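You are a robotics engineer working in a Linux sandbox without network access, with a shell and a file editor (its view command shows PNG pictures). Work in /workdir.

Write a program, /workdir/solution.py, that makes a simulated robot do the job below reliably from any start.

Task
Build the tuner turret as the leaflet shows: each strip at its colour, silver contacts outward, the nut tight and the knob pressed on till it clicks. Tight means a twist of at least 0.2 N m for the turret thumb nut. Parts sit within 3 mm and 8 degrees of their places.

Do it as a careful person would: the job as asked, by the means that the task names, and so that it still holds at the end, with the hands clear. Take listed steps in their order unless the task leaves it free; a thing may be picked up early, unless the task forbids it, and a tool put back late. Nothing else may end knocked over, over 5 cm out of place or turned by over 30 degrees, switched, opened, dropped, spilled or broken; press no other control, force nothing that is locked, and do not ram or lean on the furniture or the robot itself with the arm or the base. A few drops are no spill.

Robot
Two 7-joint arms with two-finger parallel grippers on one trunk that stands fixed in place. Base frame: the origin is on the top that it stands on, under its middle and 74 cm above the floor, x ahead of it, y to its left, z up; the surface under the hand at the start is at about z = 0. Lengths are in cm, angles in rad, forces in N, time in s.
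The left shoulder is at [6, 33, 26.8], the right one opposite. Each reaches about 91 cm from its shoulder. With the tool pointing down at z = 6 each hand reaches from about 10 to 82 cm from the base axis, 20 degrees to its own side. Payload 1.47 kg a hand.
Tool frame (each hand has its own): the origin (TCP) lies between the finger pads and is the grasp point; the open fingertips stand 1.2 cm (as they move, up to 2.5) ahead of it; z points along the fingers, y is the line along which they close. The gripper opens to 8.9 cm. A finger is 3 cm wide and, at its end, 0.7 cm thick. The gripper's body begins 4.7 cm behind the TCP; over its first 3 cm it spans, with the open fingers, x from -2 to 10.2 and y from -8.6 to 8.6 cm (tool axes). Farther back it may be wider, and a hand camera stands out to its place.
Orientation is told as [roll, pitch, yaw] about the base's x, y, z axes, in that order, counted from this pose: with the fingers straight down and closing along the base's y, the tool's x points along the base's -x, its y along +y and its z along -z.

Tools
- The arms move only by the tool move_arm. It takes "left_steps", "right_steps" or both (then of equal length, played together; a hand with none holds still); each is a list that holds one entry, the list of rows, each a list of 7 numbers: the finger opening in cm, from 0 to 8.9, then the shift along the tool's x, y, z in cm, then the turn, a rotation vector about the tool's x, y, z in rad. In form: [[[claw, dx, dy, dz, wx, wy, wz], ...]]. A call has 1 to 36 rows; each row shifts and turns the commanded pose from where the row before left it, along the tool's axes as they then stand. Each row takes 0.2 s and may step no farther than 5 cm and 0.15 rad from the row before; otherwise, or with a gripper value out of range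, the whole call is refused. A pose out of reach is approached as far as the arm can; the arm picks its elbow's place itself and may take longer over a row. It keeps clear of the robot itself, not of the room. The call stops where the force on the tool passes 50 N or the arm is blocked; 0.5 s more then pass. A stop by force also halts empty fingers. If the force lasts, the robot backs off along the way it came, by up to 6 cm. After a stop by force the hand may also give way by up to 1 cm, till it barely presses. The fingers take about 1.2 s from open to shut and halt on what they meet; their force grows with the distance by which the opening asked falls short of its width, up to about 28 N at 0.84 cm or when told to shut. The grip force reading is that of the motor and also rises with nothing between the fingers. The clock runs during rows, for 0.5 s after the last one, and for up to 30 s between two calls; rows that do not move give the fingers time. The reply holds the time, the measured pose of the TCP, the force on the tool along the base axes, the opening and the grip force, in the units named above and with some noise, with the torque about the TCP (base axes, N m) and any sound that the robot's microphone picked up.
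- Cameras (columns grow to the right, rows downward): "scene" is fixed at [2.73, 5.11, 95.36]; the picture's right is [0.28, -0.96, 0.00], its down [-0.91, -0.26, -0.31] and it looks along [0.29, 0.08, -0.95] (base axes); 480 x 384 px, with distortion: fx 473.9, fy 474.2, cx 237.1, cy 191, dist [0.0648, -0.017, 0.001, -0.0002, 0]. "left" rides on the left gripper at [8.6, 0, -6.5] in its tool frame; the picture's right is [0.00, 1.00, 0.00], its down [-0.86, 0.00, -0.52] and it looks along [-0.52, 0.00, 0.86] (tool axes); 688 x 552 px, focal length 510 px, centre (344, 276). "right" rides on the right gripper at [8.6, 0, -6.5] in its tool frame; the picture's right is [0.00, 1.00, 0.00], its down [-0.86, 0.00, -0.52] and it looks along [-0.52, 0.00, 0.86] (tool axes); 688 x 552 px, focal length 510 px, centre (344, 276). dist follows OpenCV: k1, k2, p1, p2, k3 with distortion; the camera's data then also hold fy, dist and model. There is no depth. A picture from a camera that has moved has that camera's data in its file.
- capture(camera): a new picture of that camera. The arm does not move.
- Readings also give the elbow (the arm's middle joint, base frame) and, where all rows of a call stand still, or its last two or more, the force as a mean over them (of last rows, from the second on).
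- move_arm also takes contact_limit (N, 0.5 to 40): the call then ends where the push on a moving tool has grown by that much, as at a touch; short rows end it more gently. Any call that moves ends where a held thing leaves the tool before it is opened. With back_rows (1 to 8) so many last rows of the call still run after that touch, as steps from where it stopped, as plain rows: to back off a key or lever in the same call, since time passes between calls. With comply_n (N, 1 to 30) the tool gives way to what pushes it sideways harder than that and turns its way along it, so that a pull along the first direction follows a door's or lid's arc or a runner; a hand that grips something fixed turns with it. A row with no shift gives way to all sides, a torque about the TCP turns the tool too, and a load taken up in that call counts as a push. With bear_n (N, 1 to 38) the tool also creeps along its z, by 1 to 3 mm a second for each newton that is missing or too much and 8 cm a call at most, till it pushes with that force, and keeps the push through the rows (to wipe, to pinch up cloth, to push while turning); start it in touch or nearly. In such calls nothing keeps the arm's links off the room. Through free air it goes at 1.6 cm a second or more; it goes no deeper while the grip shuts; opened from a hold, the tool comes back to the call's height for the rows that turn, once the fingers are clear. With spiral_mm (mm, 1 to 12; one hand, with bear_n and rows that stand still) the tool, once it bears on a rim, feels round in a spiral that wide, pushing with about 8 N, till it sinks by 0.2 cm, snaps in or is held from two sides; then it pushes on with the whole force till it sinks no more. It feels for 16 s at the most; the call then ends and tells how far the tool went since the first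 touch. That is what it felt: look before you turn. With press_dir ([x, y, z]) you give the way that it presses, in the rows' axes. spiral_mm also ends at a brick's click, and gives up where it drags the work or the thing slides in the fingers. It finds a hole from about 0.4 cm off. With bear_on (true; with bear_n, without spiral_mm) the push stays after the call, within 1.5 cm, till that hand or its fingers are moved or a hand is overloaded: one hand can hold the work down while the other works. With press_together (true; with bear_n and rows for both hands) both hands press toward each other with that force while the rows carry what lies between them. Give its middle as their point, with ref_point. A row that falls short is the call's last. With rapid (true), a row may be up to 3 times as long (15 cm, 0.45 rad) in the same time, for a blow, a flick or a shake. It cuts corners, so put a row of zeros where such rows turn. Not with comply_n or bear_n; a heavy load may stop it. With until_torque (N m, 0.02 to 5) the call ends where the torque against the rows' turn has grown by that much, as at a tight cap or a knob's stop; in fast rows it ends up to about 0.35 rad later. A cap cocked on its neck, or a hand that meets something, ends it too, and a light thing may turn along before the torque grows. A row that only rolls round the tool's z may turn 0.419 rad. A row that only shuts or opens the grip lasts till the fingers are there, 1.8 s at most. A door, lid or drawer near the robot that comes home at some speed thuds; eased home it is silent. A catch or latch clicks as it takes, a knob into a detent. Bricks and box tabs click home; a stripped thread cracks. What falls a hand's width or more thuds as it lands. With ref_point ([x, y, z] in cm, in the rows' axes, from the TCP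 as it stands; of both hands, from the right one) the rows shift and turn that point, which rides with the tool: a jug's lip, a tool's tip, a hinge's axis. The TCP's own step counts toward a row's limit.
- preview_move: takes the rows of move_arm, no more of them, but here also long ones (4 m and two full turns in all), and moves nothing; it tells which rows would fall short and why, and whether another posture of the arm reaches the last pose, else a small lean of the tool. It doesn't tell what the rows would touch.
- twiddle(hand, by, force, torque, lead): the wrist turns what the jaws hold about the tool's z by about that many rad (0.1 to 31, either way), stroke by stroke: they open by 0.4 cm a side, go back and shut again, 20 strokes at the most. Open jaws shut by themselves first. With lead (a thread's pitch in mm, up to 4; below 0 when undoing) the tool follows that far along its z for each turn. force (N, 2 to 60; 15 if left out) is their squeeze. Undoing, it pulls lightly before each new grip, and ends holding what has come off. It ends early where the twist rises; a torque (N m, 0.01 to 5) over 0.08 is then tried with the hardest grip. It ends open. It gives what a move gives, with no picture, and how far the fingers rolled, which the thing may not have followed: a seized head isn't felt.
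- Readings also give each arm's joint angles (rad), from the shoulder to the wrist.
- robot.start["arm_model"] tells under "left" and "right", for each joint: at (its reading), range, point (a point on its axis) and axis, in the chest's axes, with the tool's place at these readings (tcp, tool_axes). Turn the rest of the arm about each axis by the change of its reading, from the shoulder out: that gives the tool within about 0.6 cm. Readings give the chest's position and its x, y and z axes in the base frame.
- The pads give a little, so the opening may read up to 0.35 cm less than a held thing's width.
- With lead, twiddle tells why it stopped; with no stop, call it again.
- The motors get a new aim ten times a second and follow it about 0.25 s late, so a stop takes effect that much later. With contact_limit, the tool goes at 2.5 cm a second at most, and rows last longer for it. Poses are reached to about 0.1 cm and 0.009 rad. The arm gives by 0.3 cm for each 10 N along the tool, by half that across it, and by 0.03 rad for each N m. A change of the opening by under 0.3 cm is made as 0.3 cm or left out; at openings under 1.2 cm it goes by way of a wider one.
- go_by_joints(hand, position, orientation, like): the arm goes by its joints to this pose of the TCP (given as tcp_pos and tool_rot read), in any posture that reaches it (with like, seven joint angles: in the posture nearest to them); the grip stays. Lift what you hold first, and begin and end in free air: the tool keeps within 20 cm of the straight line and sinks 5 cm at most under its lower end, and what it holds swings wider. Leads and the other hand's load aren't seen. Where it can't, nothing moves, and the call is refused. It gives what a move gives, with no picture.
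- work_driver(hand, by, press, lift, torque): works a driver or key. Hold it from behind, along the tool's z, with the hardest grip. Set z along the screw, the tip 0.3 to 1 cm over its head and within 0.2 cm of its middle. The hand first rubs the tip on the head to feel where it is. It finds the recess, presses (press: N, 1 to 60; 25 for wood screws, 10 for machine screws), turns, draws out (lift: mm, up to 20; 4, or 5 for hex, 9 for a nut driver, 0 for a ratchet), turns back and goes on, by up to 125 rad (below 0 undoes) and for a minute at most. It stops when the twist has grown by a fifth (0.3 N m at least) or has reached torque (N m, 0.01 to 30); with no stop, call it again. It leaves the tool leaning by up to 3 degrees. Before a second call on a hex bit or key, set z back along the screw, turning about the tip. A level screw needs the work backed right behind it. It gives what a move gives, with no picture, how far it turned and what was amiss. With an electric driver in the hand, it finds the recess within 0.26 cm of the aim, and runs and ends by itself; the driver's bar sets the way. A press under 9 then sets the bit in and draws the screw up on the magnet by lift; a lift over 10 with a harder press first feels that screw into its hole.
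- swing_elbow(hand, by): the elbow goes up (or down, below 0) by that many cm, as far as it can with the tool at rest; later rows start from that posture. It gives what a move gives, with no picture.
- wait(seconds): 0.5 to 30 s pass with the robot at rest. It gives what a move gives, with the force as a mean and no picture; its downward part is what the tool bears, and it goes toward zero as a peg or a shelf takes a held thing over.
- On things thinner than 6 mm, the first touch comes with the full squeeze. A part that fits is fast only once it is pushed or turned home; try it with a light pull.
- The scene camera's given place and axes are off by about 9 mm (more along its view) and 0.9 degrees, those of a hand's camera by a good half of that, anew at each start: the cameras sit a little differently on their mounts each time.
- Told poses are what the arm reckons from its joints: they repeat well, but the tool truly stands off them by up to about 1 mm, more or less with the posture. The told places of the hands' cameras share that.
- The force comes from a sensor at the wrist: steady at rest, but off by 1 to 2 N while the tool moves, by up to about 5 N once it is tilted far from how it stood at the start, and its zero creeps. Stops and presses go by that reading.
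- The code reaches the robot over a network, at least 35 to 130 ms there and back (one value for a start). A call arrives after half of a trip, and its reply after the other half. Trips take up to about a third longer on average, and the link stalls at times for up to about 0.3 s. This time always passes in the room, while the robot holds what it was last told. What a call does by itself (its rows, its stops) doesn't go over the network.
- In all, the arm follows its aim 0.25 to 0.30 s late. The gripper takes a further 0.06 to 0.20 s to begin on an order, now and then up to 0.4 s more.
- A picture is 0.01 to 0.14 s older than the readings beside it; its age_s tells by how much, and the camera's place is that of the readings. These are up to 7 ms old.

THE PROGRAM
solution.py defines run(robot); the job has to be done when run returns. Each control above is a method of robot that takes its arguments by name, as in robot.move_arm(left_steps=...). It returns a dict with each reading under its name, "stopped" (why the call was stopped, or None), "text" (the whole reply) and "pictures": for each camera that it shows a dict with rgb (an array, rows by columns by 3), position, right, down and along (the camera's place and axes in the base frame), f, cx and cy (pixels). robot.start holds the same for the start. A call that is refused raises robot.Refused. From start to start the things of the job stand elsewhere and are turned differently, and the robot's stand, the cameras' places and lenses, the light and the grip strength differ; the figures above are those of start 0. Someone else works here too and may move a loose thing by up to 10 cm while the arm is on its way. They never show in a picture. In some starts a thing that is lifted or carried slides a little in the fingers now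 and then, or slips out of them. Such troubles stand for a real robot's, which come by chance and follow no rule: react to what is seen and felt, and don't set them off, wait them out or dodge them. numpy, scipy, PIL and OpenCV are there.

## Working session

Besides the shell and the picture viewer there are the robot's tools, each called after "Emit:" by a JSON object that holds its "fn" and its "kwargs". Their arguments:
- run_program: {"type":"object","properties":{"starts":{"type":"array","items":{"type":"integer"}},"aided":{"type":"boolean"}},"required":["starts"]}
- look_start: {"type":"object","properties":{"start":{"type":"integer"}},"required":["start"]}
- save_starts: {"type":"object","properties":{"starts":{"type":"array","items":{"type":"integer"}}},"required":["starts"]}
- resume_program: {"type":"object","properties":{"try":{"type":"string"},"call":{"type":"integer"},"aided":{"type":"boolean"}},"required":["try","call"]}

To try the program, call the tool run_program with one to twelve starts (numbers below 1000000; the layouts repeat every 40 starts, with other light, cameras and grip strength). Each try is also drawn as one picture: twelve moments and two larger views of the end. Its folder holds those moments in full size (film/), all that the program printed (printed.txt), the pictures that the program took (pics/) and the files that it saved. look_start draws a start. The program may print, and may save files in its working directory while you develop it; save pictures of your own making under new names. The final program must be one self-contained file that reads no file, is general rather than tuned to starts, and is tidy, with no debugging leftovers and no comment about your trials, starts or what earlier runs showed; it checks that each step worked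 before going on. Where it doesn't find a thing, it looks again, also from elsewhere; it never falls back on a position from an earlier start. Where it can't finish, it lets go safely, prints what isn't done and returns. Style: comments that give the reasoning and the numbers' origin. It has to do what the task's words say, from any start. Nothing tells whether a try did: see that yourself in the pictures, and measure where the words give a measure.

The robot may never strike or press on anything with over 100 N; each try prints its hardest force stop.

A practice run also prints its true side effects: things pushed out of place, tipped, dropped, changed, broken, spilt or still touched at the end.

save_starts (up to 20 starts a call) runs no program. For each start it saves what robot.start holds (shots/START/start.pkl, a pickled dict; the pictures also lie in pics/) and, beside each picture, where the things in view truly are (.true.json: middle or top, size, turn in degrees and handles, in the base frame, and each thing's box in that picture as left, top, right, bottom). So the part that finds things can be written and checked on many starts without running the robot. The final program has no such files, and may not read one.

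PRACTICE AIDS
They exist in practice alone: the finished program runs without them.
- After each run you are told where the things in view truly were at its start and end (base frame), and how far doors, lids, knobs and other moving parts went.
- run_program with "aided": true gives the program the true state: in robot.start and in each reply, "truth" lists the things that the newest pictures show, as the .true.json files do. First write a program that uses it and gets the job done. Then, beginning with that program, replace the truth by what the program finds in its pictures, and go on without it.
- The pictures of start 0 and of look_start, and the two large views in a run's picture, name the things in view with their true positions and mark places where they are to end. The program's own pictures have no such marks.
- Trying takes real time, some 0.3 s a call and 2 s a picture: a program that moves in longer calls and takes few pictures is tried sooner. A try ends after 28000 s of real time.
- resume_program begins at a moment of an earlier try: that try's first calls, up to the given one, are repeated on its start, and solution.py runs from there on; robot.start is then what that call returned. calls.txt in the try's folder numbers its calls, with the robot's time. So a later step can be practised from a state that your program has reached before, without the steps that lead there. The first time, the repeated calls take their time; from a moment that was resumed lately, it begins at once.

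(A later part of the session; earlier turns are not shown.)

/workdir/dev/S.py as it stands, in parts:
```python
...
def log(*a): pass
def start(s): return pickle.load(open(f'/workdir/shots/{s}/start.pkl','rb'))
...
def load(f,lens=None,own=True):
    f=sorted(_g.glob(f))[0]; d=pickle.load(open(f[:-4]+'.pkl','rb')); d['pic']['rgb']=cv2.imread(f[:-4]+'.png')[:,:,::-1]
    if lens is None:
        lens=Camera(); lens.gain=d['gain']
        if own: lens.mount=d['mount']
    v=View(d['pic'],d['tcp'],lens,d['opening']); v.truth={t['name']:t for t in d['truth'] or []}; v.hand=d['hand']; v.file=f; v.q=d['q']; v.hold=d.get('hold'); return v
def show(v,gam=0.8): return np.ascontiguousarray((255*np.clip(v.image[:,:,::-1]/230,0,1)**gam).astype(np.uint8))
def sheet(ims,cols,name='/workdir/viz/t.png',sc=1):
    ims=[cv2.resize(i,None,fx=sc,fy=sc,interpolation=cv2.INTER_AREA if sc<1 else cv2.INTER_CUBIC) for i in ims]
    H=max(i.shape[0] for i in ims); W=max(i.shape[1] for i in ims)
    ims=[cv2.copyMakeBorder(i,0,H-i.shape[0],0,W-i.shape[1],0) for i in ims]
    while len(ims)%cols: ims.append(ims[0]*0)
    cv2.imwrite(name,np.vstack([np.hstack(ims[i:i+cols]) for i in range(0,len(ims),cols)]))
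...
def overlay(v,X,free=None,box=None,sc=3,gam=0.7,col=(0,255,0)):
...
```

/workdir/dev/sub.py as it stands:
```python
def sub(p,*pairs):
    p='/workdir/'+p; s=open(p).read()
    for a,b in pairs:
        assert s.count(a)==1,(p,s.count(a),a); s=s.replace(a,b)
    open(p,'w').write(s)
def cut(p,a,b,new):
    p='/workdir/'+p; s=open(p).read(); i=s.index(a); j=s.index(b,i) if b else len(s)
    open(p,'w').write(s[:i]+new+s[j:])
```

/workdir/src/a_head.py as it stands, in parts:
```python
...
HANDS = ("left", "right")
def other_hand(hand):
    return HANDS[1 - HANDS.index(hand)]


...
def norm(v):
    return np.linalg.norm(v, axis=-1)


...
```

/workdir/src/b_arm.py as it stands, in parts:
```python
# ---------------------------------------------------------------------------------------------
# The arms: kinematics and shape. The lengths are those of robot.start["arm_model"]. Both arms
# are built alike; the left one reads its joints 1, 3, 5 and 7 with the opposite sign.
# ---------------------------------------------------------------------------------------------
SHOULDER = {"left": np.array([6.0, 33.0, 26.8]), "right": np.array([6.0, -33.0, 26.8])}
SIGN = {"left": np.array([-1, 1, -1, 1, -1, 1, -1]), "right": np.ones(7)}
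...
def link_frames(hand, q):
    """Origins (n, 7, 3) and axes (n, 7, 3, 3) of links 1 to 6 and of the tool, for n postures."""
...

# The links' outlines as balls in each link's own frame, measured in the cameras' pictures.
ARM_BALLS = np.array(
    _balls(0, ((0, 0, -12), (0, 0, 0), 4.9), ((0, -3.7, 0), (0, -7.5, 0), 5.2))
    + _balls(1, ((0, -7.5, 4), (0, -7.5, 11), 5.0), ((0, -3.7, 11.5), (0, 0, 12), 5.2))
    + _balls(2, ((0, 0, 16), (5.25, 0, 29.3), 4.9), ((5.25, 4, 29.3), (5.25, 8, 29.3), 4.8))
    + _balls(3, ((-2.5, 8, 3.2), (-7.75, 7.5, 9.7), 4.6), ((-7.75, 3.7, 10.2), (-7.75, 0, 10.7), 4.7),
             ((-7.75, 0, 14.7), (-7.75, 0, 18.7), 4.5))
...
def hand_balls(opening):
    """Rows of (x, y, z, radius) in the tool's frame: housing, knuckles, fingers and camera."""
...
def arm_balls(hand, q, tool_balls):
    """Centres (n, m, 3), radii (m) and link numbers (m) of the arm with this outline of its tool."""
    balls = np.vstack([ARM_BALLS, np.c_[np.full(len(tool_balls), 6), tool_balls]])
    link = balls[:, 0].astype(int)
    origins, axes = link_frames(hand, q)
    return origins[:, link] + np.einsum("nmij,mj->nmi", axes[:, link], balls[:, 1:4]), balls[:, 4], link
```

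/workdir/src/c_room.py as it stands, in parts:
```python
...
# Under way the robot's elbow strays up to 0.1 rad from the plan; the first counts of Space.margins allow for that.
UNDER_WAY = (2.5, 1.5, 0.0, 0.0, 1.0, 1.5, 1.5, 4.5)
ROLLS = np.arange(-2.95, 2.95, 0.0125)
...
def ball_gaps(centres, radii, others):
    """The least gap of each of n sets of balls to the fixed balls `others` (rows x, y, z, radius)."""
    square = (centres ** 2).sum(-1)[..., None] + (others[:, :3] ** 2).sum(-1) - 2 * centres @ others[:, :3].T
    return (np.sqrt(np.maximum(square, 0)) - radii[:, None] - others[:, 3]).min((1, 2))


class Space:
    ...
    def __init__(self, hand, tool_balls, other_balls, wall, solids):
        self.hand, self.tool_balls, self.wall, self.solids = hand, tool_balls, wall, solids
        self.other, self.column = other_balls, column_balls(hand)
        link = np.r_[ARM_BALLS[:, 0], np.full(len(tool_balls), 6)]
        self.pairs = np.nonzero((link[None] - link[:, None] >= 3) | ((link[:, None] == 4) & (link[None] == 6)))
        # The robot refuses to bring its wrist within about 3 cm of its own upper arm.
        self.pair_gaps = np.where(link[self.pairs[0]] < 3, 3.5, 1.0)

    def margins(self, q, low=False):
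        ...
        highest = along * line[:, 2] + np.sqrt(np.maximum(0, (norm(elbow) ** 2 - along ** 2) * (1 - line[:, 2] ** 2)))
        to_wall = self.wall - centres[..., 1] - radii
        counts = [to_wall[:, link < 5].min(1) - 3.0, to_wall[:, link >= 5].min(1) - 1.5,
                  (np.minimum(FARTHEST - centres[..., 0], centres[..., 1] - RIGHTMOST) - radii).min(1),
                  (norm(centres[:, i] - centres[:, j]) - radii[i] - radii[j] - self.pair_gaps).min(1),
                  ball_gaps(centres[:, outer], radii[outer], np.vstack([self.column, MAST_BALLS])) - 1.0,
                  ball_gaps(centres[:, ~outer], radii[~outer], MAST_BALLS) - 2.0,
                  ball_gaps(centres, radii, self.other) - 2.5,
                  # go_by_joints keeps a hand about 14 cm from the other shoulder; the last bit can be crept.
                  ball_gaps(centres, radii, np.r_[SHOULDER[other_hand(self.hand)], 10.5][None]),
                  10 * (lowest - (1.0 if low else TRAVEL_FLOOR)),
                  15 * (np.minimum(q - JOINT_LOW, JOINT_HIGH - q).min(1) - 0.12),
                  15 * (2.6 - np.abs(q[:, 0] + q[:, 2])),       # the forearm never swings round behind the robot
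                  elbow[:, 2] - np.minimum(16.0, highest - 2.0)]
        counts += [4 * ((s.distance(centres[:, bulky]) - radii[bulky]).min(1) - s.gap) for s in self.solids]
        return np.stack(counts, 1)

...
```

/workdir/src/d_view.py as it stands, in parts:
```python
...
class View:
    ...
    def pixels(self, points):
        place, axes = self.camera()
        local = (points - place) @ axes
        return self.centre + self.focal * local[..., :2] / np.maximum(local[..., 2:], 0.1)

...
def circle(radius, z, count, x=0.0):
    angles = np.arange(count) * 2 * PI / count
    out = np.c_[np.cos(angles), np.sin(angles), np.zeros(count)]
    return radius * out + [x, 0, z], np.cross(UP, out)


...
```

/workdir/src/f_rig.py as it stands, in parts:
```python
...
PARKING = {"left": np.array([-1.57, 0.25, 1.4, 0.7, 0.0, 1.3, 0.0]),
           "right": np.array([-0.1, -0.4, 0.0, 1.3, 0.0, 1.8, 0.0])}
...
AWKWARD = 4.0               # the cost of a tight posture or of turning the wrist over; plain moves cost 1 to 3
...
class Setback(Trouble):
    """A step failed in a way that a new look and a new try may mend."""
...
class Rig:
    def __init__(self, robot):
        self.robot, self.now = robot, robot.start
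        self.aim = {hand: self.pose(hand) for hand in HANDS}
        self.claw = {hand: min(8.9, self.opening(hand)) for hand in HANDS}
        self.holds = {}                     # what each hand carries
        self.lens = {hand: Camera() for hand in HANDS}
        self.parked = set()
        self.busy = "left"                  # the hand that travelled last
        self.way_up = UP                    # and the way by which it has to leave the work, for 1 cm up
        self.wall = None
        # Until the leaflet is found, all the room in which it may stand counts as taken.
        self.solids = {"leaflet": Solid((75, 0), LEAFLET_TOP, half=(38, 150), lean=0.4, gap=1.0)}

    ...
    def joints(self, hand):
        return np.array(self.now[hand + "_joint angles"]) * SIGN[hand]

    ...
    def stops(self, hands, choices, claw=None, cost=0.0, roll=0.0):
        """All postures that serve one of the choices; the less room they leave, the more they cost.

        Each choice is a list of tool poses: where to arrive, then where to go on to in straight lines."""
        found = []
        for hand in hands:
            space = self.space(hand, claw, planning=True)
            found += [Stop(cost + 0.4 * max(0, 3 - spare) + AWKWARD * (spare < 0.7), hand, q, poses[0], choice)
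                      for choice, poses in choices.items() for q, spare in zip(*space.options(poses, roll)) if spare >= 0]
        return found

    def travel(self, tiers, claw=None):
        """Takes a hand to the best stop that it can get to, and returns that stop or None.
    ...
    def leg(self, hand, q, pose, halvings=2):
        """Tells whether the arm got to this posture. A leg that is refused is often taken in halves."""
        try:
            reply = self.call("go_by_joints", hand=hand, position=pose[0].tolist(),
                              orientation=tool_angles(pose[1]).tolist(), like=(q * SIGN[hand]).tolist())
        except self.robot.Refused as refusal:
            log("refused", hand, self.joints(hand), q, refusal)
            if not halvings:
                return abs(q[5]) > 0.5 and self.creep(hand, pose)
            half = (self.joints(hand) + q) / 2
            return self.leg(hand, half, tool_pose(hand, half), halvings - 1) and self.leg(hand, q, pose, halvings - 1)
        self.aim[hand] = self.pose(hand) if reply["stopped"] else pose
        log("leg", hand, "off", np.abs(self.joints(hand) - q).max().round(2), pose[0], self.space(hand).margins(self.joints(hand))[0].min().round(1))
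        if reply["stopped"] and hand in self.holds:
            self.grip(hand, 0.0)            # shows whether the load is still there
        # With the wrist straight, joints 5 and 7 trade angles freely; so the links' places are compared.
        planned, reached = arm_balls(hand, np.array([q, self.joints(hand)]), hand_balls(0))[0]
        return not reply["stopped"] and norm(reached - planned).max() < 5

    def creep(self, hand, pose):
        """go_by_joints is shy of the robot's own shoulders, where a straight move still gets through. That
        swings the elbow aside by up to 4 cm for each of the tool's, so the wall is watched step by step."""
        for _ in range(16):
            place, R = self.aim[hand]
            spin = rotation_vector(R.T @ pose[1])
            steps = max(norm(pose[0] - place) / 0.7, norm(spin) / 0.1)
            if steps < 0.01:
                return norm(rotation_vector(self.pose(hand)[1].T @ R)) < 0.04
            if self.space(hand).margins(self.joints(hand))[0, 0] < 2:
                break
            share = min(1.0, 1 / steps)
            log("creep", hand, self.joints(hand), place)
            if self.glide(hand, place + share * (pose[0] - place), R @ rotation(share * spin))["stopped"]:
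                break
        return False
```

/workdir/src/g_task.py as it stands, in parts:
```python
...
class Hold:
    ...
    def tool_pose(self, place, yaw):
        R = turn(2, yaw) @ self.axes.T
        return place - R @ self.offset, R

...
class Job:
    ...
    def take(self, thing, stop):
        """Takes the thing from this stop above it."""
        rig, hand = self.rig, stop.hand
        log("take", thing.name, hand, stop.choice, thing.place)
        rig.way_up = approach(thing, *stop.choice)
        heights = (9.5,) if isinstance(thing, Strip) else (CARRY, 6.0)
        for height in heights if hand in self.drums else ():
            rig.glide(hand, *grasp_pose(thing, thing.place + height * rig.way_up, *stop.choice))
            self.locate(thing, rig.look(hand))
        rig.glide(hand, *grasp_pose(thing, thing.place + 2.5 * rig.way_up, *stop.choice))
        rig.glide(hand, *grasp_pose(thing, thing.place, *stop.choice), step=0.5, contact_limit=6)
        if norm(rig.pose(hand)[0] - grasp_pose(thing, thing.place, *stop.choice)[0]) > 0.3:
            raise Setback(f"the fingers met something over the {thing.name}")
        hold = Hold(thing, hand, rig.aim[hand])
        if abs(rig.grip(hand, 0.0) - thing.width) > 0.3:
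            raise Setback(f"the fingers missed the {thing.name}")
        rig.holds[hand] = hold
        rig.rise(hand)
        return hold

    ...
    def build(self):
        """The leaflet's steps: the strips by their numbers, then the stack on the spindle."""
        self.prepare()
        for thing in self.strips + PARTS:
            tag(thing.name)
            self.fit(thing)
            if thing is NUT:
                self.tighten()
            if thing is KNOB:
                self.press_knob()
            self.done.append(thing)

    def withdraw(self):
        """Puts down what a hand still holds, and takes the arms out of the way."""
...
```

```bash
cd /workdir && cat > /tmp/ref5.py <<'EOF'
exec(open('dev/S.py').read())
Q=np.array([[-0.46,0.83,2.54,2.67,2.5,-1.19,-1.7],[-0.54,0.78,2.58,2.65,2.63,-1.18,-1.81],[-0.73,0.7,2.66,2.62,2.78,-1.15,-2.],[-0.84,0.65,2.71,2.61,2.86,-1.15,-2.12],
[-0.34,-0.76,0.79,2.53,-2.56,-1.22,0.6],[-0.47,0.75,2.41,2.56,2.63,-1.22,-0.34],[-0.49,0.81,2.2,2.51,2.61,-1.39,-2.33],[-0.67,0.69,2.29,2.52,2.69,-1.32,-2.58],[-0.9,0.61,2.44,2.55,2.76,-1.28,-2.89],[-1.06,0.54,2.52,2.57,2.81,-1.23,-3.01],[-0.2,-0.76,0.79,2.54,-2.57,-1.22,0.76],
[-0.27,0.9,2.44,2.63,2.54,-1.27,-1.55],[-1.37,1.22,2.44,2.63,2.52,-1.27,-1.52],[-0.77,1.23,2.44,2.64,2.52,-1.27,-1.51],[-0.54,0.75,2.43,2.54,2.52,-1.22,2.38],[-0.42,-0.83,0.81,2.55,-2.48,-1.25,0.5],[-0.25,0.71,2.13,2.4,2.45,-1.2,0.7],
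[-0.69,0.61,2.57,2.74,2.76,-0.97,-2.],[-0.6,0.47,2.43,2.83,2.68,-0.73,-1.95]])
def seg(p,a,b):
    t=np.clip((p-a)@(b-a)/norm(b-a)**2,0,1); return norm(p-a-t*(b-a))
R={}
for q in Q:
    o,A=link_frames('right',q); o=o[0];A=A[0]; s,e,w,t=o[0],o[3],o[4],o[6]; z=A[6][:,2]
    for k in (0,4,8,12,17,24.7):
        p=t-k*z
        R.setdefault(f'p{k}-sh',[]).append(norm(p-s)); R.setdefault(f'p{k}-up',[]).append(seg(p,s,e))
    cam=t+A[6]@[8.6,0,-6.5]; R.setdefault('cam-sh',[]).append(norm(cam-s))
    R.setdefault('tcp-xy',[]).append(norm((t-s)[:2])); R.setdefault('w-sh',[]).append(norm(w-s))
    c,rad,link=arm_balls('right',q,hand_balls(4)); c=c[0]; R.setdefault('hand-sh',[]).append((norm(c[link==6]-s)-rad[link==6]).min())
    for j in (3,4,5,6): R.setdefault(f'q{j+1}',[]).append(q[j])
np.set_printoptions(precision=1,linewidth=220)
for k,v in R.items(): print(f'{k:9s}',np.array(v))
EOF
python /tmp/ref5.py
```

```text
p0-sh     [20.6 18.7 17.4 16.6 21.6 19.7 18.3 17.6 16.5 16.3 21.2 19.3 19.7 19.5 22.2 22.3 27.  19.4 23.6]
p0-up     [20.6 18.7 17.4 16.6 21.6 19.7 18.3 17.6 16.5 16.3 21.2 19.3 19.7 19.5 22.2 22.3 27.  19.4 23.6]
p4-sh     [19.1 17.4 16.4 15.7 20.8 18.9 18.2 17.5 16.2 15.9 20.4 18.2 18.6 18.3 21.2 21.3 26.1 17.3 20.7]
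p4-up     [19.1 17.4 16.4 15.7 20.8 18.9 18.2 17.5 16.2 15.9 20.4 18.2 18.6 18.3 21.2 21.3 26.1 17.3 20.7]
p8-sh     [18.3 17.  16.3 15.8 20.7 18.9 19.  18.2 16.9 16.4 20.3 18.  18.3 18.  21.  21.  25.8 16.  18.3]
p8-up     [18.3 17.  16.3 15.8 20.6 18.9 18.6 18.1 16.9 16.4 20.2 18.  18.3 18.  20.9 20.9 25.4 16.  18.3]
p12-sh    [18.5 17.5 17.2 16.9 21.3 19.8 20.6 19.8 18.5 17.8 20.9 18.6 18.8 18.6 21.5 21.5 26.1 15.6 16.6]
p12-up    [18.4 17.5 17.1 16.8 20.8 19.4 19.4 19.1 18.1 17.6 20.5 18.3 18.5 18.3 21.  20.9 24.9 15.6 16.6]
p17-sh    [19.8 19.4 19.4 19.3 23.1 21.8 23.3 22.6 21.4 20.6 22.7 20.5 20.7 20.4 23.1 23.1 27.3 16.5 15.6]
p17-up    [18.9 18.6 18.6 18.5 21.5 20.4 20.9 20.6 19.8 19.3 21.2 19.3 19.4 19.2 21.5 21.4 24.7 16.4 15.6]
p24.7-sh  [23.8 24.  24.4 24.6 27.4 26.6 28.8 28.1 27.  26.2 27.2 25.2 25.2 24.9 27.2 27.2 30.7 20.3 17.1]
p24.7-up  [20.9 21.  21.3 21.4 23.2 22.7 23.9 23.5 22.9 22.4 23.  21.7 21.8 21.6 23.1 23.1 25.1 18.5 16.3]
cam-sh    [26.5 25.  24.1 23.5 21.6 17.3 27.  26.1 24.5 24.  22.5 25.5 25.8 25.6 21.8 22.  17.5 23.9 26. ]
tcp-xy    [19.6 17.7 16.5 15.6 20.9 18.9 17.4 16.8 15.6 15.1 20.4 18.4 19.3 19.  21.7 21.5 26.3 15.5 15.6]
w-sh      [27.8 28.4 29.2 29.5 31.8 30.9 32.3 32.1 31.2 30.7 31.5 29.  29.  28.7 31.5 31.2 35.3 25.8 23.1]
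hand-sh   [12.8 11.9 11.6 11.4 14.2 12.7 14.6 13.9 12.6 12.1 13.8 13.2 13.5 13.3 14.7 14.7 14.9 10.2 11.9]
q4        [2.7 2.6 2.6 2.6 2.5 2.6 2.5 2.5 2.5 2.6 2.5 2.6 2.6 2.6 2.5 2.5 2.4 2.7 2.8]
q5        [ 2.5  2.6  2.8  2.9 -2.6  2.6  2.6  2.7  2.8  2.8 -2.6  2.5  2.5  2.5  2.5 -2.5  2.5  2.8  2.7]
q6        [-1.2 -1.2 -1.1 -1.1 -1.2 -1.2 -1.4 -1.3 -1.3 -1.2 -1.2 -1.3 -1.3 -1.3 -1.2 -1.2 -1.2 -1.  -0.7]
q7        [-1.7 -1.8 -2.  -2.1  0.6 -0.3 -2.3 -2.6 -2.9 -3.   0.8 -1.6 -1.5 -1.5  2.4  0.5  0.7 -2.  -1.9]
```

```bash
cd /workdir && cat > /tmp/ref6.py <<'EOF'
exec(open('dev/S.py').read())
good,bad=pickle.load(open('/tmp/gb.pkl','rb'))
def g(h,q,p,link=1):
    c,rad,l=arm_balls(h,q,hand_balls(4)); o,A=link_frames(h,q)
    return (norm((c[0][l==6]-o[0,link])@A[0,link]-p)-rad[l==6]).min()
from collections import Counter
for p in ((0,7.5,0),(0,-7.5,0)):
  for H in HANDS:
    v=np.array([g(h,q,np.array(p)) for h,q in good if h==H]); print(p,H,len(v),np.sort(v)[[0,1,2,5,10,20,40,80]])
for h,q in good:
    x=g(h,q,np.array((0,7.5,0)))
    if x<5: print(h,q,round(x,1),tool_pose(h,q)[0])
EOF
python /tmp/ref6.py | uniq | head -30; ls runs/029_start57/film | head -20
```

```text
(0, 7.5, 0) left 809 [-0.26  1.07  2.46  3.03  3.26  4.45  6.08  7.71]
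(0, 7.5, 0) right 660 [4.62 4.62 4.62 4.62 5.01 5.11 5.38 6.29]
(0, -7.5, 0) left 809 [ 9.02  9.55  9.74 10.95 11.78 13.52 16.24 18.66]
(0, -7.5, 0) right 660 [13.43 13.43 13.43 13.43 15.49 16.43 17.2  17.88]
left [-1.83  1.09  2.47  2.72  2.7  -1.35 -1.07] -0.3 [18.01 34.03 20.7 ]
left [-1.34 -0.95  0.71  2.67 -2.58 -1.32  1.15] 3.3 [21.98 33.2  20.62]
left [-1.7   1.01  2.48  2.51  2.74 -1.45 -1.03] 3.1 [20.54 35.56 26.45]
left [-1.86  0.99  2.08  2.49  2.76 -1.32 -1.49] 4.4 [22.1  32.76 21.08]
left [-1.79  0.97  2.44  2.68  2.57 -1.33 -1.56] 4.4 [21.68 32.75 20.43]
left [-1.89  1.01  2.4   2.69  2.69 -1.39 -1.7 ] 2.5 [17.96 31.84 20.67]
left [-1.83  0.91  2.46  2.65  2.6  -1.32 -1.62] 4.7 [22.   32.96 21.17]
left [-1.83  0.91  2.46  2.65  2.6  -1.32 -1.62] 4.7 [21.99 33.01 21.16]
left [-1.34 -0.93  0.69  2.66 -2.59 -1.32  1.07] 3.0 [22.01 32.96 20.92]
left [-1.34 -0.93  0.69  2.65 -2.59 -1.32  1.07] 3.0 [22.06 32.99 20.95]
left [-1.84  1.    2.21  2.57  2.68 -1.31 -1.32] 3.8 [21.87 33.15 20.49]
left [-1.85  0.99  2.22  2.54  2.7  -1.32 -1.34] 3.6 [21.92 33.08 21.32]
left [-2.08  0.72  2.62  2.69  2.73 -1.29 -0.21] 3.1 [18.75 31.62 20.65]
left [-1.51  1.04  2.52  2.74  2.6  -1.38 -0.17] 1.1 [19.04 36.36 20.5 ]
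left [-1.81  0.91  2.48  2.5   2.8  -1.47 -1.68] 3.5 [19.49 34.46 26.45]
left [-2.08  0.72  2.61  2.51  2.73 -1.46 -0.29] 4.8 [20.55 30.54 26.42]
left [-1.32 -0.91  0.69  2.66 -2.6  -1.3   1.09] 3.0 [21.98 32.91 20.55]
left [-1.29 -0.88  0.66  2.49 -2.81 -1.46  1.73] 3.7 [19.48 31.61 26.48]
left [-1.84  1.03  2.04  2.49  2.74 -1.32 -1.48] 4.9 [22.26 32.49 20.49]
left [-1.39 -0.77  0.79  2.58 -2.77 -1.24  1.71] 4.2 [20.95 28.98 20.65]
left [-1.31 -0.92  0.7   2.66 -2.59 -1.31  1.1 ] 3.1 [21.99 33.2  20.55]
left [-1.58 -0.77  0.69  2.61 -2.65 -1.22  0.73] 4.7 [21.95 26.33 20.54]
left [-2.47 -0.77  0.61  2.62 -2.7  -1.23  1.51] 4.2 [ 9.28 17.13 21.21]
left [-2.74  0.88  2.4   2.61  2.57 -1.31 -0.49] 4.0 [16.03 18.79 20.98]
left [-1.89 -0.57  0.88  2.44 -2.67 -1.14 -0.39] 4.7 [24.18 19.55 20.5 ]
right [-0.48  0.82  2.29  2.47  2.77 -1.26  0.94] 4.6 [  7.27 -14.84  22.97]
00_0s.png
01_35s.png
02_82s.png
03_120s.png
04_173s.png
05_268s.png
06_369s.png
07_563s.png
08_660s.png
09_779s.png
10_970s.png
11_1105s.png
```

```bash
cd /workdir && cat > /tmp/mir.py <<'EOF'
exec(open('dev/S.py').read())
def draw(im,pic,h,q,mirror,col):
    B=ARM_BALLS.copy()
    if mirror: B[:,2]*=-1
    o,A=link_frames(h,q); l=B[:,0].astype(int)
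    c=o[0,l]+np.einsum('mij,mj->mi',A[0,l],B[:,1:4])
    R=np.array([pic['right'],pic['down'],pic['along']]); X=(c-pic['position'])@R.T
    m=np.zeros(im.shape[:2],np.uint8)
    for x,r in zip(X,B[:,4]):
        if x[2]>8:
            u=x[:2]/x[2]; u=u*(1+0.06*(u@u)); cv2.circle(m,tuple(int(v) for v in (u*pic['f']+[pic['cx'],pic['cy']])),int(pic['f']*r/x[2]),1,-1)
    cv2.drawContours(im,cv2.findContours(m,cv2.RETR_LIST,cv2.CHAIN_APPROX_NONE)[0],-1,col,1)
ims=[]
for s in (0,3,7):
    S=start(s); pic=S['pictures']['scene']
    for mirror in (0,1):
        im=np.ascontiguousarray(pic['rgb'][:,:,::-1]).copy()
        for h in HANDS: draw(im,pic,h,np.array(S[h+'_joint angles'])*SIGN[h],mirror,(0,0,255) if h=='right' else (255,0,0))
        ims.append(im)
sheet(ims,2)
EOF
python /tmp/mir.py
```

```text
(no output)
```

View /workdir/viz/t.png

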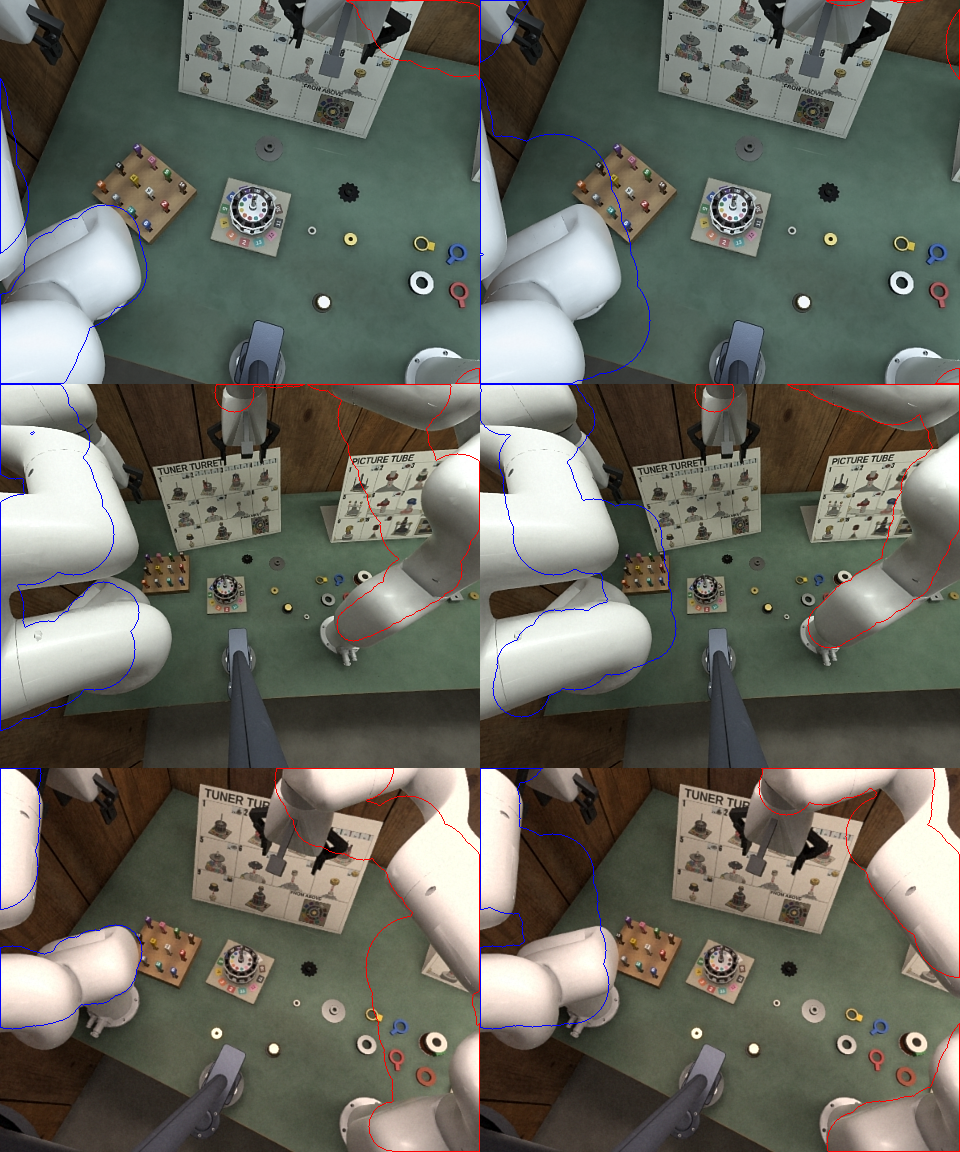

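```bash
cd /workdir && python - <<'EOF'
exec(open('dev/sub.py').read())
sub('src/b_arm.py',('''Both arms
# are built alike; the left one reads its joints 1, 3, 5 and 7 with the opposite sign.''','''The arms
# are mirror images; one chain serves both if the left one's joints 1, 3, 5 and 7 change their sign.'''),
("# The links' outlines as balls in each link's own frame, measured in the cameras' pictures.","# The left arm's links as balls in each link's own frame, measured in the cameras' pictures."),
('''    balls = np.vstack([ARM_BALLS, np.c_''','''    balls = np.vstack([ARM_BALLS * [1, 1, 1 if hand == "left" else -1, 1, 1], np.c_'''))
EOF
cat > /tmp/ref7.py <<'EOF'
exec(open('dev/S.py').read())
import re
good,bad=pickle.load(open('/tmp/gb.pkl','rb'))
def gaps(h,q,op=4):
    c,rad,link=arm_balls(h,q,hand_balls(op)); c=c[0]
    def gap(m1,m2): return (norm(c[m1][:,None]-c[m2][None])-rad[m1][:,None]-rad[m2][None]).min()
    oc,orad,_=arm_balls(other_hand(h),PARKING[other_hand(h)],hand_balls(4))
    return np.array([gap(link==6,link<2),gap(link==6,link==2),gap((link==4)|(link==5),link<3),gap(link==6,link==3),ball_gaps(c[None],rad,np.c_[oc[0],orad])[0]])
B=np.array([gaps(*b) for b in bad]); print('bad hand-0/1',np.percentile(B[:,0],[0,50,90,100]))
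for H in HANDS:
    G=np.array([gaps(*g) for g in good if g[0]==H]); print(H,np.percentile(G,[0,0.5,2,5],axis=0).T.round(1).tolist())
print(gaps('right',np.array([-1.06,0.54,2.52,2.57,2.81,-1.23,-3.01]),4.6), gaps('left',np.array([-0.67,0.73,-1.29,1.58,-2.41,-1.35,2.66]),4.6))
for f in sorted(_g.glob('runs/029_start48/v06[89]*.pkl')):
    d=pickle.load(open(f,'rb')); print(d['q'],gaps('left',d['q'],4.6))
# all refusals of short legs
seen=set()
for r in sorted(_g.glob('runs/02[1-9]_*')):
    for l in open(r+'/log.txt'):
        m=re.match(r'refused (\w+) \[([^\]]*)\] \[([^\]]*)\] (.*)',l)
        if m:
            a,b=np.array(m[2].split(),float),np.array(m[3].split(),float); g=gaps(m[1],b)
            if g[0]>7.5 and np.abs(a-b).max()<0.5 and (r,m[1]) not in seen: seen.add((r,m[1])); print(r[5:],m[1],b,np.abs(a-b).max().round(2),g.round(1),tool_pose(m[1],b)[0].round())
EOF
python /tmp/ref7.py
```

```text
bad hand-0/1 [-3.82 -0.21  1.18  1.88]
left [[1.7, 2.6, 4.7, 6.0], [7.7, 9.3, 11.5, 13.4], [4.4, 7.1, 9.2, 10.2], [5.9, 6.9, 7.7, 8.0], [1.8, 5.1, 10.1, 15.3]]
right [[-0.6, -0.6, -0.2, 0.2], [12.8, 12.8, 13.3, 13.9], [4.5, 4.5, 4.5, 5.2], [7.6, 8.6, 8.8, 9.0], [3.7, 6.4, 8.0, 10.2]]
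[ 1.93 13.57  5.58 10.52 25.63] [22.74 20.07 14.73  8.8   0.39]
[-0.74  0.67 -1.16  1.58 -2.51 -1.31  1.68] [23.91 20.07 14.73  8.8   3.41]
[-0.75  0.72 -1.1   1.7  -2.44 -1.17  1.62] [24.39 22.15 14.73 10.63  0.23]
023_start63 left [-0.6   0.77  2.63  0.39  0.33  2.36  2.72] 0.43 [31.9 14.6 14.7  6.2 37.9] [19. 32. 77.]
026_start54 left [-1.38  0.3   0.72  1.08  1.56  0.88 -2.14] 0.44 [53.9 38.6 14.7 20.3 17.2] [58. -4. 78.]
029_start48 left [-0.73  0.67 -1.17  1.58 -2.51 -1.32  2.73] 0.13 [22.9 20.6 14.7  9.2  0. ] [ 11. -10.  21.]
```

```bash
cd /workdir && python - <<'EOF'
exec(open('dev/sub.py').read())
cut('src/f_rig.py','\n    def creep(self','','')
sub('src/f_rig.py',('''            if not halvings:
                return abs(q[5]) > 0.5 and self.creep(hand, pose)
            half = (self.joints(hand) + q) / 2
            return self.leg(hand, half, tool_pose(hand, half), halvings - 1) and self.leg(hand, q, pose, halvings - 1)
''','''            half = (self.joints(hand) + q) / 2
            return (halvings > 0 and self.leg(hand, half, tool_pose(hand, half), halvings - 1)
                    and self.leg(hand, q, pose, halvings - 1))
'''),
('''        self.busy = "left" ''','''        self.shunned = []                   # stops from which the hand didn't get down to a thing
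        self.busy = "left" '''),
('''        return found

    def travel''','''        return [stop._replace(cost=stop.cost + AWKWARD * sum(
            other.hand == stop.hand and norm(other.posture - stop.posture) < 0.9 for other in self.shunned)) for stop in found]

    def travel'''))
sub('src/c_room.py',('1.5, 1.5, 4.5)','1.5, 1.5)'),('''                  # go_by_joints keeps a hand about 14 cm from the other shoulder; the last bit can be crept.
                  ball_gaps(centres, radii, np.r_[SHOULDER[other_hand(self.hand)], 10.5][None]),
''',''),
('''        # The robot refuses to bring its wrist within about 3 cm of its own upper arm.
        self.pair_gaps = np.where(link[self.pairs[0]] < 3, 3.5, 1.0)''','''        # The robot refuses to bring its wrist within about 3 cm of its own upper arm, and its hand within 2.
        self.pair_gaps = np.where(link[self.pairs[0]] < 3, np.where(link[self.pairs[1]] < 6, 3.5, 2.2), 1.0)'''))
sub('src/g_task.py',('''            raise Setback(f"the fingers met something''','''            rig.shunned.append(stop)
            raise Setback(f"the fingers met something'''),
('''            self.done.append(thing)
''','''            self.done.append(thing)
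            self.rig.shunned.clear()
'''))
EOF
for s in 50 67; do grep -B10 -A6 "fingers missed" runs/029_start$s/log.txt | cut -c1-170; echo; done; (python /tmp/reach.py SP $(seq 0 19) > /tmp/r1.txt & python /tmp/reach.py SP $(seq 20 39) > /tmp/r2.txt; wait; cat /tmp/r1.txt /tmp/r2.txt | cut -c1-200)
```

```text
picture v063_left_nut
part thumb nut [ 9.23 -5.11] 0.99 0.78
TRUTH turret thumb nut lying err [ 0.07 -0.09  0.  ] tilt 0 dyaw 2.0
  move_arm left t=701.2 p=[9.64, -5.96, 9.23] F=[0.5, 0.7, 0.5] o=4.45  
picture v064_left_nut
part thumb nut [ 9.32 -5.15] 1.0 0.78
TRUTH turret thumb nut lying err [-0.02 -0.05  0.  ] tilt 0 dyaw 2.0
  move_arm left t=703.6 p=[9.49, -5.46, 5.68] F=[0.3, 0.6, 0.4] o=4.45  
  move_arm left t=705.5 p=[9.24, -5.1, 3.25] F=[0.4, 0.5, 0.6] o=4.45 {'contact_limit': 6} 
  move_arm left t=707.1 p=[9.24, -5.1, 3.25] F=[0.3, 0.7, 0.8] o=0.0  
SETBACK the fingers missed the thumb nut 
  move_arm left t=708.6 p=[9.24, -5.1, 3.24] F=[0.3, 0.9, 0.6] o=3.59  
  move_arm left t=709.9 p=[9.48, -5.4, 5.24] F=[0.3, 0.8, 0.3] o=3.59  
  move_arm left t=711.8 p=[10.82, -7.7, 20.62] F=[0.2, 0.1, 0.8] o=3.59  
picture v065_left_nut
search thumb nut (np.float64(0.9831197261810303), array([10.  ,  2.69,  0.  ]))
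leg left off 0.32 [ 24.   -12.95  30.51] 5.1

picture v062_right_nut
part thumb nut [9.81 9.82] 0.99 0.81
TRUTH turret thumb nut lying err [-0.01 -0.12  0.  ] tilt 0 dyaw 7.0
  move_arm right t=737.3 p=[9.74, 9.76, 8.9] F=[0.5, 0.2, -0.5] o=4.35  
picture v063_right_nut
part thumb nut [9.8  9.75] 0.86 0.81
TRUTH turret thumb nut lying err [-0.   -0.05  0.  ] tilt 0 dyaw 7.0
  move_arm right t=739.7 p=[9.72, 9.76, 5.47] F=[0.3, 0.5, -0.3] o=4.35  
  move_arm right t=741.4 p=[9.77, 9.75, 3.02] F=[0.3, 0.4, 0.1] o=4.35 {'contact_limit': 6} 
  move_arm right t=742.9 p=[9.77, 9.75, 3.01] F=[0.3, 0.5, 0.2] o=0.0  
SETBACK the fingers missed the thumb nut 
  move_arm right t=744.3 p=[9.78, 9.75, 3.01] F=[0.3, 0.4, 0.2] o=3.6  
  move_arm right t=745.4 p=[9.76, 9.72, 4.94] F=[0.3, 0.4, -0.1] o=3.6  
  move_arm right t=747.3 p=[9.72, 9.73, 20.59] F=[0.3, 0.3, -0.1] o=3.6  
picture v064_right_nut
search thumb nut (np.float64(0.9933006167411804), array([11.78, 16.77,  0.  ]))
leg right off 0.02 [30.65  5.02 35.93] 4.7

0 [27.  8.] lr l+0 l+0 l+0 l+0 l+0 l+0 l+0 l+0 r+0 l+0 l+0 l+0 r+0 r+0 r+0 l+0 ? blk 0.0 0.0 nut (0.0, 2.4) 21s
1 [22.  3.] lr l+0 l+2 l+0 l+0 l+0 l+0 l+0 r+0 l+0 l+0 l+0 r+0 l+0 r+0 ? r+0 l+0 blk 0.0 0.0 nut (0.0, 2.4) 20s
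2 [27. 28.] lr l+0 l+0 l+0 l+0 l+0 l+0 l+0 l+0 l+0 l+0 l+0 l+0 r+0 l+0 l+0 ? l+0 blk 0.0 0.0 nut (0.0, 2.4) 16s
3 [22.  3.] lr l+0 l+0 l+0 l+0 r+0 l+0 l+0 r+0 l+0 l+0 l+0 r+0 r+0 r+0 r-3 r+0 ? blk 0.0 0.0 nut (0.0, 2.4) 25s
4 [27. 28.] lr l+0 l+0 l+0 l+0 l+0 l+0 l+0 l+0 l+0 l+0 l+0 l+0 r+0 l+0 r+0 l+0 l+0 blk 0.0 0.0 nut (0.0, 2.4) 19s
5 [27.  8.] lr l+0 l+0 l+0 l+0 l+0 l+0 l+0 l+0 l+0 l+0 l+0 l+0 l+0 r+0 l+0 l+0 ? blk 0.0 5.1 nut (0.0, 2.4) 20s
6 [27. 28.] lr l+0 l+0 l+0 l+0 l+0 l+0 l+0 l+0 l+0 l+0 l+0 l+0 r+0 l+0 l+0 l+0 ? blk 0.0 0.0 nut (0.0, 2.4) 16s
7 [27.  8.] lr l+0 l-2 l+0 l+0 l+0 l+0 l-2 l+0 l+0 l+0 l+0 l+0 l+0 r+0 l+0 r-2 l+0 blk 0.0 0.9 nut (0.0, 2.4) 29s
8 [27.  8.] lr l+0 l-2 l+0 l+0 l+0 l+0 l+0 l+0 l+0 l+0 l+0 l+0 r+0 r+0 r+0 r+0 ? blk 0.0 0.3 nut (0.0, 2.4) 20s
9 [27. 18.] lr l+0 l+0 l+0 l+0 l+0 l+0 l+0 l+0 l+0 l+0 l+0 l+0 l+0 r+0 r+0 l+0 ? blk 0.0 0.0 nut (0.0, 2.4) 16s
10 [22.  3.] lr r+0 r-2 l+0 l+0 l+0 l+0 l+0 r+0 r+0 l+0 l+0 l+0 r+0 r+0 r+0 l-2 ? blk 0.0 0.5 nut (0.0, 2.4) 22s
11 [27.  8.] lr l+0 l+0 l+0 l+0 l+0 l+0 l+0 l+0 l+0 l+0 l+0 l+0 r+0 r+0 l+0 r+0 ? blk 0.0 0.0 nut (0.0, 2.4) 19s
12 [27.  8.] lr l+0 l+0 l+0 l+0 l+0 l+0 l+0 l+0 l+0 l+0 l+0 l+0 r+0 l+0 r-2 l+0 ? blk 0.0 0.0 nut (0.0, 2.4) 20s
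13 [27. 28.] lr l+0 l+0 l+0 l+0 l+0 l+0 l+0 l+0 l+0 l+0 l+0 l+0 l+0 r+0 ? ? r+0 blk 0.0 0.0 nut (0.0, 2.4) 12s
14 [27.  8.] lr l+0 l+0 l+0 l+0 l+0 l+0 l+0 l+0 r+0 l+0 l+0 l+0 l+0 r+0 r+0 r-2 ? blk 0.0 0.6 nut (0.0, 2.4) 25s
15 [27.  8.] lr l+0 l+0 l+0 l+0 l+0 l+0 l+0 r+0 l+0 l+0 l+0 l+0 r+0 r+0 l+0 l+0 ? blk 0.0 0.0 nut (0.0, 2.4) 18s
16 [22.  3.] lr l+0 l+0 l+0 l+0 l+0 l+0 l+0 r+0 l+0 l+0 l+0 l+0 l-3 r+0 r+0 l+0 ? blk 0.0 0.0 nut (0.0, 2.4) 25s
17 [22.  3.] lr r+0 r-2 l+0 l+0 l+0 l+0 l+0 r+0 r+0 l+0 l+0 l+0 r+0 r+0 r+0 l-2 ? blk 0.0 0.3 nut (0.0, 2.4) 21s
18 [27.  8.] lr l+0 l+0 l+0 l+0 l+0 l+0 l+0 l+0 l+0 l+0 l+0 l+0 r+0 r+0 r+0 l+0 ? blk 0.0 0.0 nut (0.0, 2.4) 21s
19 [27.  8.] lr l+0 l-2 l+0 l+0 l+0 l+0 l-2 l+0 r+0 l+0 l+0 l-2 r+0 r+0 ? ? l+0 blk 0.0 5.0 nut (0.0, 2.4) 18s
20 [22.  3.] lr r+0 r-2 r+0 l+0 l+0 l+0 l+0 r+0 l+0 l+0 l+0 l+0 r+0 r+0 l-2 l+0 ? blk 0.0 0.6 nut (0.0, 2.4) 27s
21 [22.  3.] lr l+0 r-2 r+0 l+0 r+0 l+0 l+0 r+0 l+0 l+0 l+0 l+0 r+0 r+0 l+0 r+0 ? blk 0.0 0.6 nut (0.0, 2.4) 21s
22 [22.  3.] lr l+0 r-2 l+0 l+0 r+0 l+0 l+0 r+0 l+0 l+0 l+0 l+0 r+0 r+0 r+0 r-2!5 ? blk 0.0 0.4 nut (0.0, 2.4) 33s
23 [27.  8.] lr l+0 l-2 l+0 l+0 l+0 l+0 l+0 l+0 r+0 l+0 l+0 l+0 r+0 r+0 l+0 l-3 ? blk 0.0 0.5 nut (0.0, 2.4) 25s
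24 [22.  8.] lr l+0 l+0 l+0 l+0 l+0 l+0 l+0 l+0 l+0 l+0 l+0 l+0 r+0 l+0 r+0 r+0 ? blk 0.0 0.0 nut (0.0, 2.4) 19s
25 [27. 13.] lr l+0 l-2 l+0 l+0 l+0 l+0 l-2 l+0 l+0 l+0 l+0 l+0 r+0 l+0 l+0 r+0 ? blk 0.0 0.5 nut (0.0, 2.4) 17s
26 [27.  8.] lr l+0 l+0 l+0 l+0 l+0 l+0 l+0 r+0 l+0 l+0 l+0 l+0 r+0 l+0 l+0 r+0 ? blk 0.0 0.0 nut (0.0, 2.4) 20s
27 [22.  8.] lr l+0 l+0 l+0 l+0 l-2 l+0 l-2 l+0 l+0 l+0 l+0 l-2 r+0 l+0 r+0 r+0 l+0 blk 0.0 None nut (0.0, 2.4) 23s
28 [27.  8.] lr l+0 l+0 l+0 l+0 l+0 l+0 l+0 l+0 l+0 l+0 l+0 l+0 r+0 r+0 r+0 r+0 ? blk 0.0 0.0 nut (0.0, 2.4) 19s
29 [22. 13.] lr l+0 l+0 l+0 l+0 l+0 l+0 l+0 l+0 l+0 l+0 l+0 l+0 r+0 l+0 l+0 r+0 ? blk 0.0 0.7 nut (0.0, 2.4) 16s
30 [27.  8.] lr l+0 l+0 l+0 l+0 l+0 l+0 l+0 l+0 l+0 l+0 l+0 l+0 r+0 r+0 l+0 l+0 ? blk 0.0 0.0 nut (0.0, 2.4) 19s
31 [27.  8.] lr l+0 l-4!6 l+0 l+0 l+0 l+0 l-2 l+0 l+0 l+0 l+0 l+0 r+0 l+0 r+0 r-2 r+0 blk 0.0 1.1 nut (0.0, 2.4) 25s
32 [27.  8.] lr l+0 l+0 l+0 l+0 l+0 l+0 l+0 r+0 l+0 l+0 l+0 l+0 r+0 l-4 ? l+0 r-2 blk 0.0 0.0 nut (0.0, 2.4) 26s
33 [22. 33.] lr l-2 l-2 l+0 l+0 l+0 l+0 l+0 l+0 l+0 l+0 l+0 l-2 l+0 l+0 ? l+0 l+0 blk 0.0 0.0 nut (0.2, 2.4) 12s
34 [27.  8.] lr l+0 l+0 l+0 l+0 l+0 l+0 l+0 l+0 l+0 l+0 l+0 l+0 r+0 r+0 r+0 r+0 ? blk 0.0 0.0 nut (0.0, 2.4) 20s
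35 [27. 28.] lr l+0 l+0 l+0 l+0 l-2 l+0 l+0 l+0 l+0 l+0 l+0 l+0 l+0 l+0 ? l+0 l+0 blk 0.0 0.0 nut (0.0, 2.4) 14s
36 [27.  8.] lr l+0 l+0 l+0 l+0 l+0 l+0 l+0 l+0 l+0 l+0 l+0 l+0 l+0 r+0 r+0 l+0 ? blk 0.0 0.7 nut (0.0, 2.4) 20s
37 [22. 33.] lr l-2 l-2 l+0 l+0 l+2 l+0 l+0 l+0 l+0 l+0 l+0 l-2 l+0 l+0 ? l+0 l+0 blk 0.0 0.0 nut (0.2, 2.4) 11s
38 [22. 23.] lr l+0 l+0 l+0 l+0 l+0 l+0 l+0 l+0 l+0 l+0 l+0 l+0 l+0 l+0 r+0 ? ? blk 0.0 0.6 nut (0.0, 2.4) 12s
39 [22.  8.] lr l+0 r-3 l+0 l+0 l+0 l+0 l-2 l+0 l+0 l+0 l+0 l+0 r+0 ? ? ? r+0 blk 0.0 0.5 nut (0.0, 2.4) 12s
```

```bash
cd /workdir && python - <<'EOF'
exec(open('dev/S.py').read())
ims=[]
for f in ('v041','v043','v045'):
    v=load(f'runs/029_start68/{f}*.png'); t=v.truth.get('brown channel strip'); print(f,t)
    p=v.pixels(np.array([36.2,17.2,0.6])); 
    ims.append(overlay(v,np.array([[36.2,17.2,0.6]]),box=(p[0],p[1],70),sc=400))
ims.append(cv2.resize(show(load('runs/029_start68/v041*.png')),(500,400)))
sheet(ims,4)
EOF
```

```text
v041 {'name': 'brown channel strip', 'centre': [36.2, 17.2, 0.6], 'size': [1.2, 1.2, 6.8], 'yaw': -156.0, 'tilt': 90, 'foot_top_z': [0.0, 1.2]}
v043 {'name': 'brown channel strip', 'centre': [36.2, 17.2, 0.6], 'size': [1.2, 1.2, 6.8], 'yaw': -156.0, 'tilt': 90, 'foot_top_z': [0.0, 1.2]}
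v045 {'name': 'brown channel strip', 'centre': [36.2, 17.2, 0.6], 'size': [1.2, 1.2, 6.8], 'yaw': -156.0, 'tilt': 90, 'foot_top_z': [0.0, 1.2]}
```

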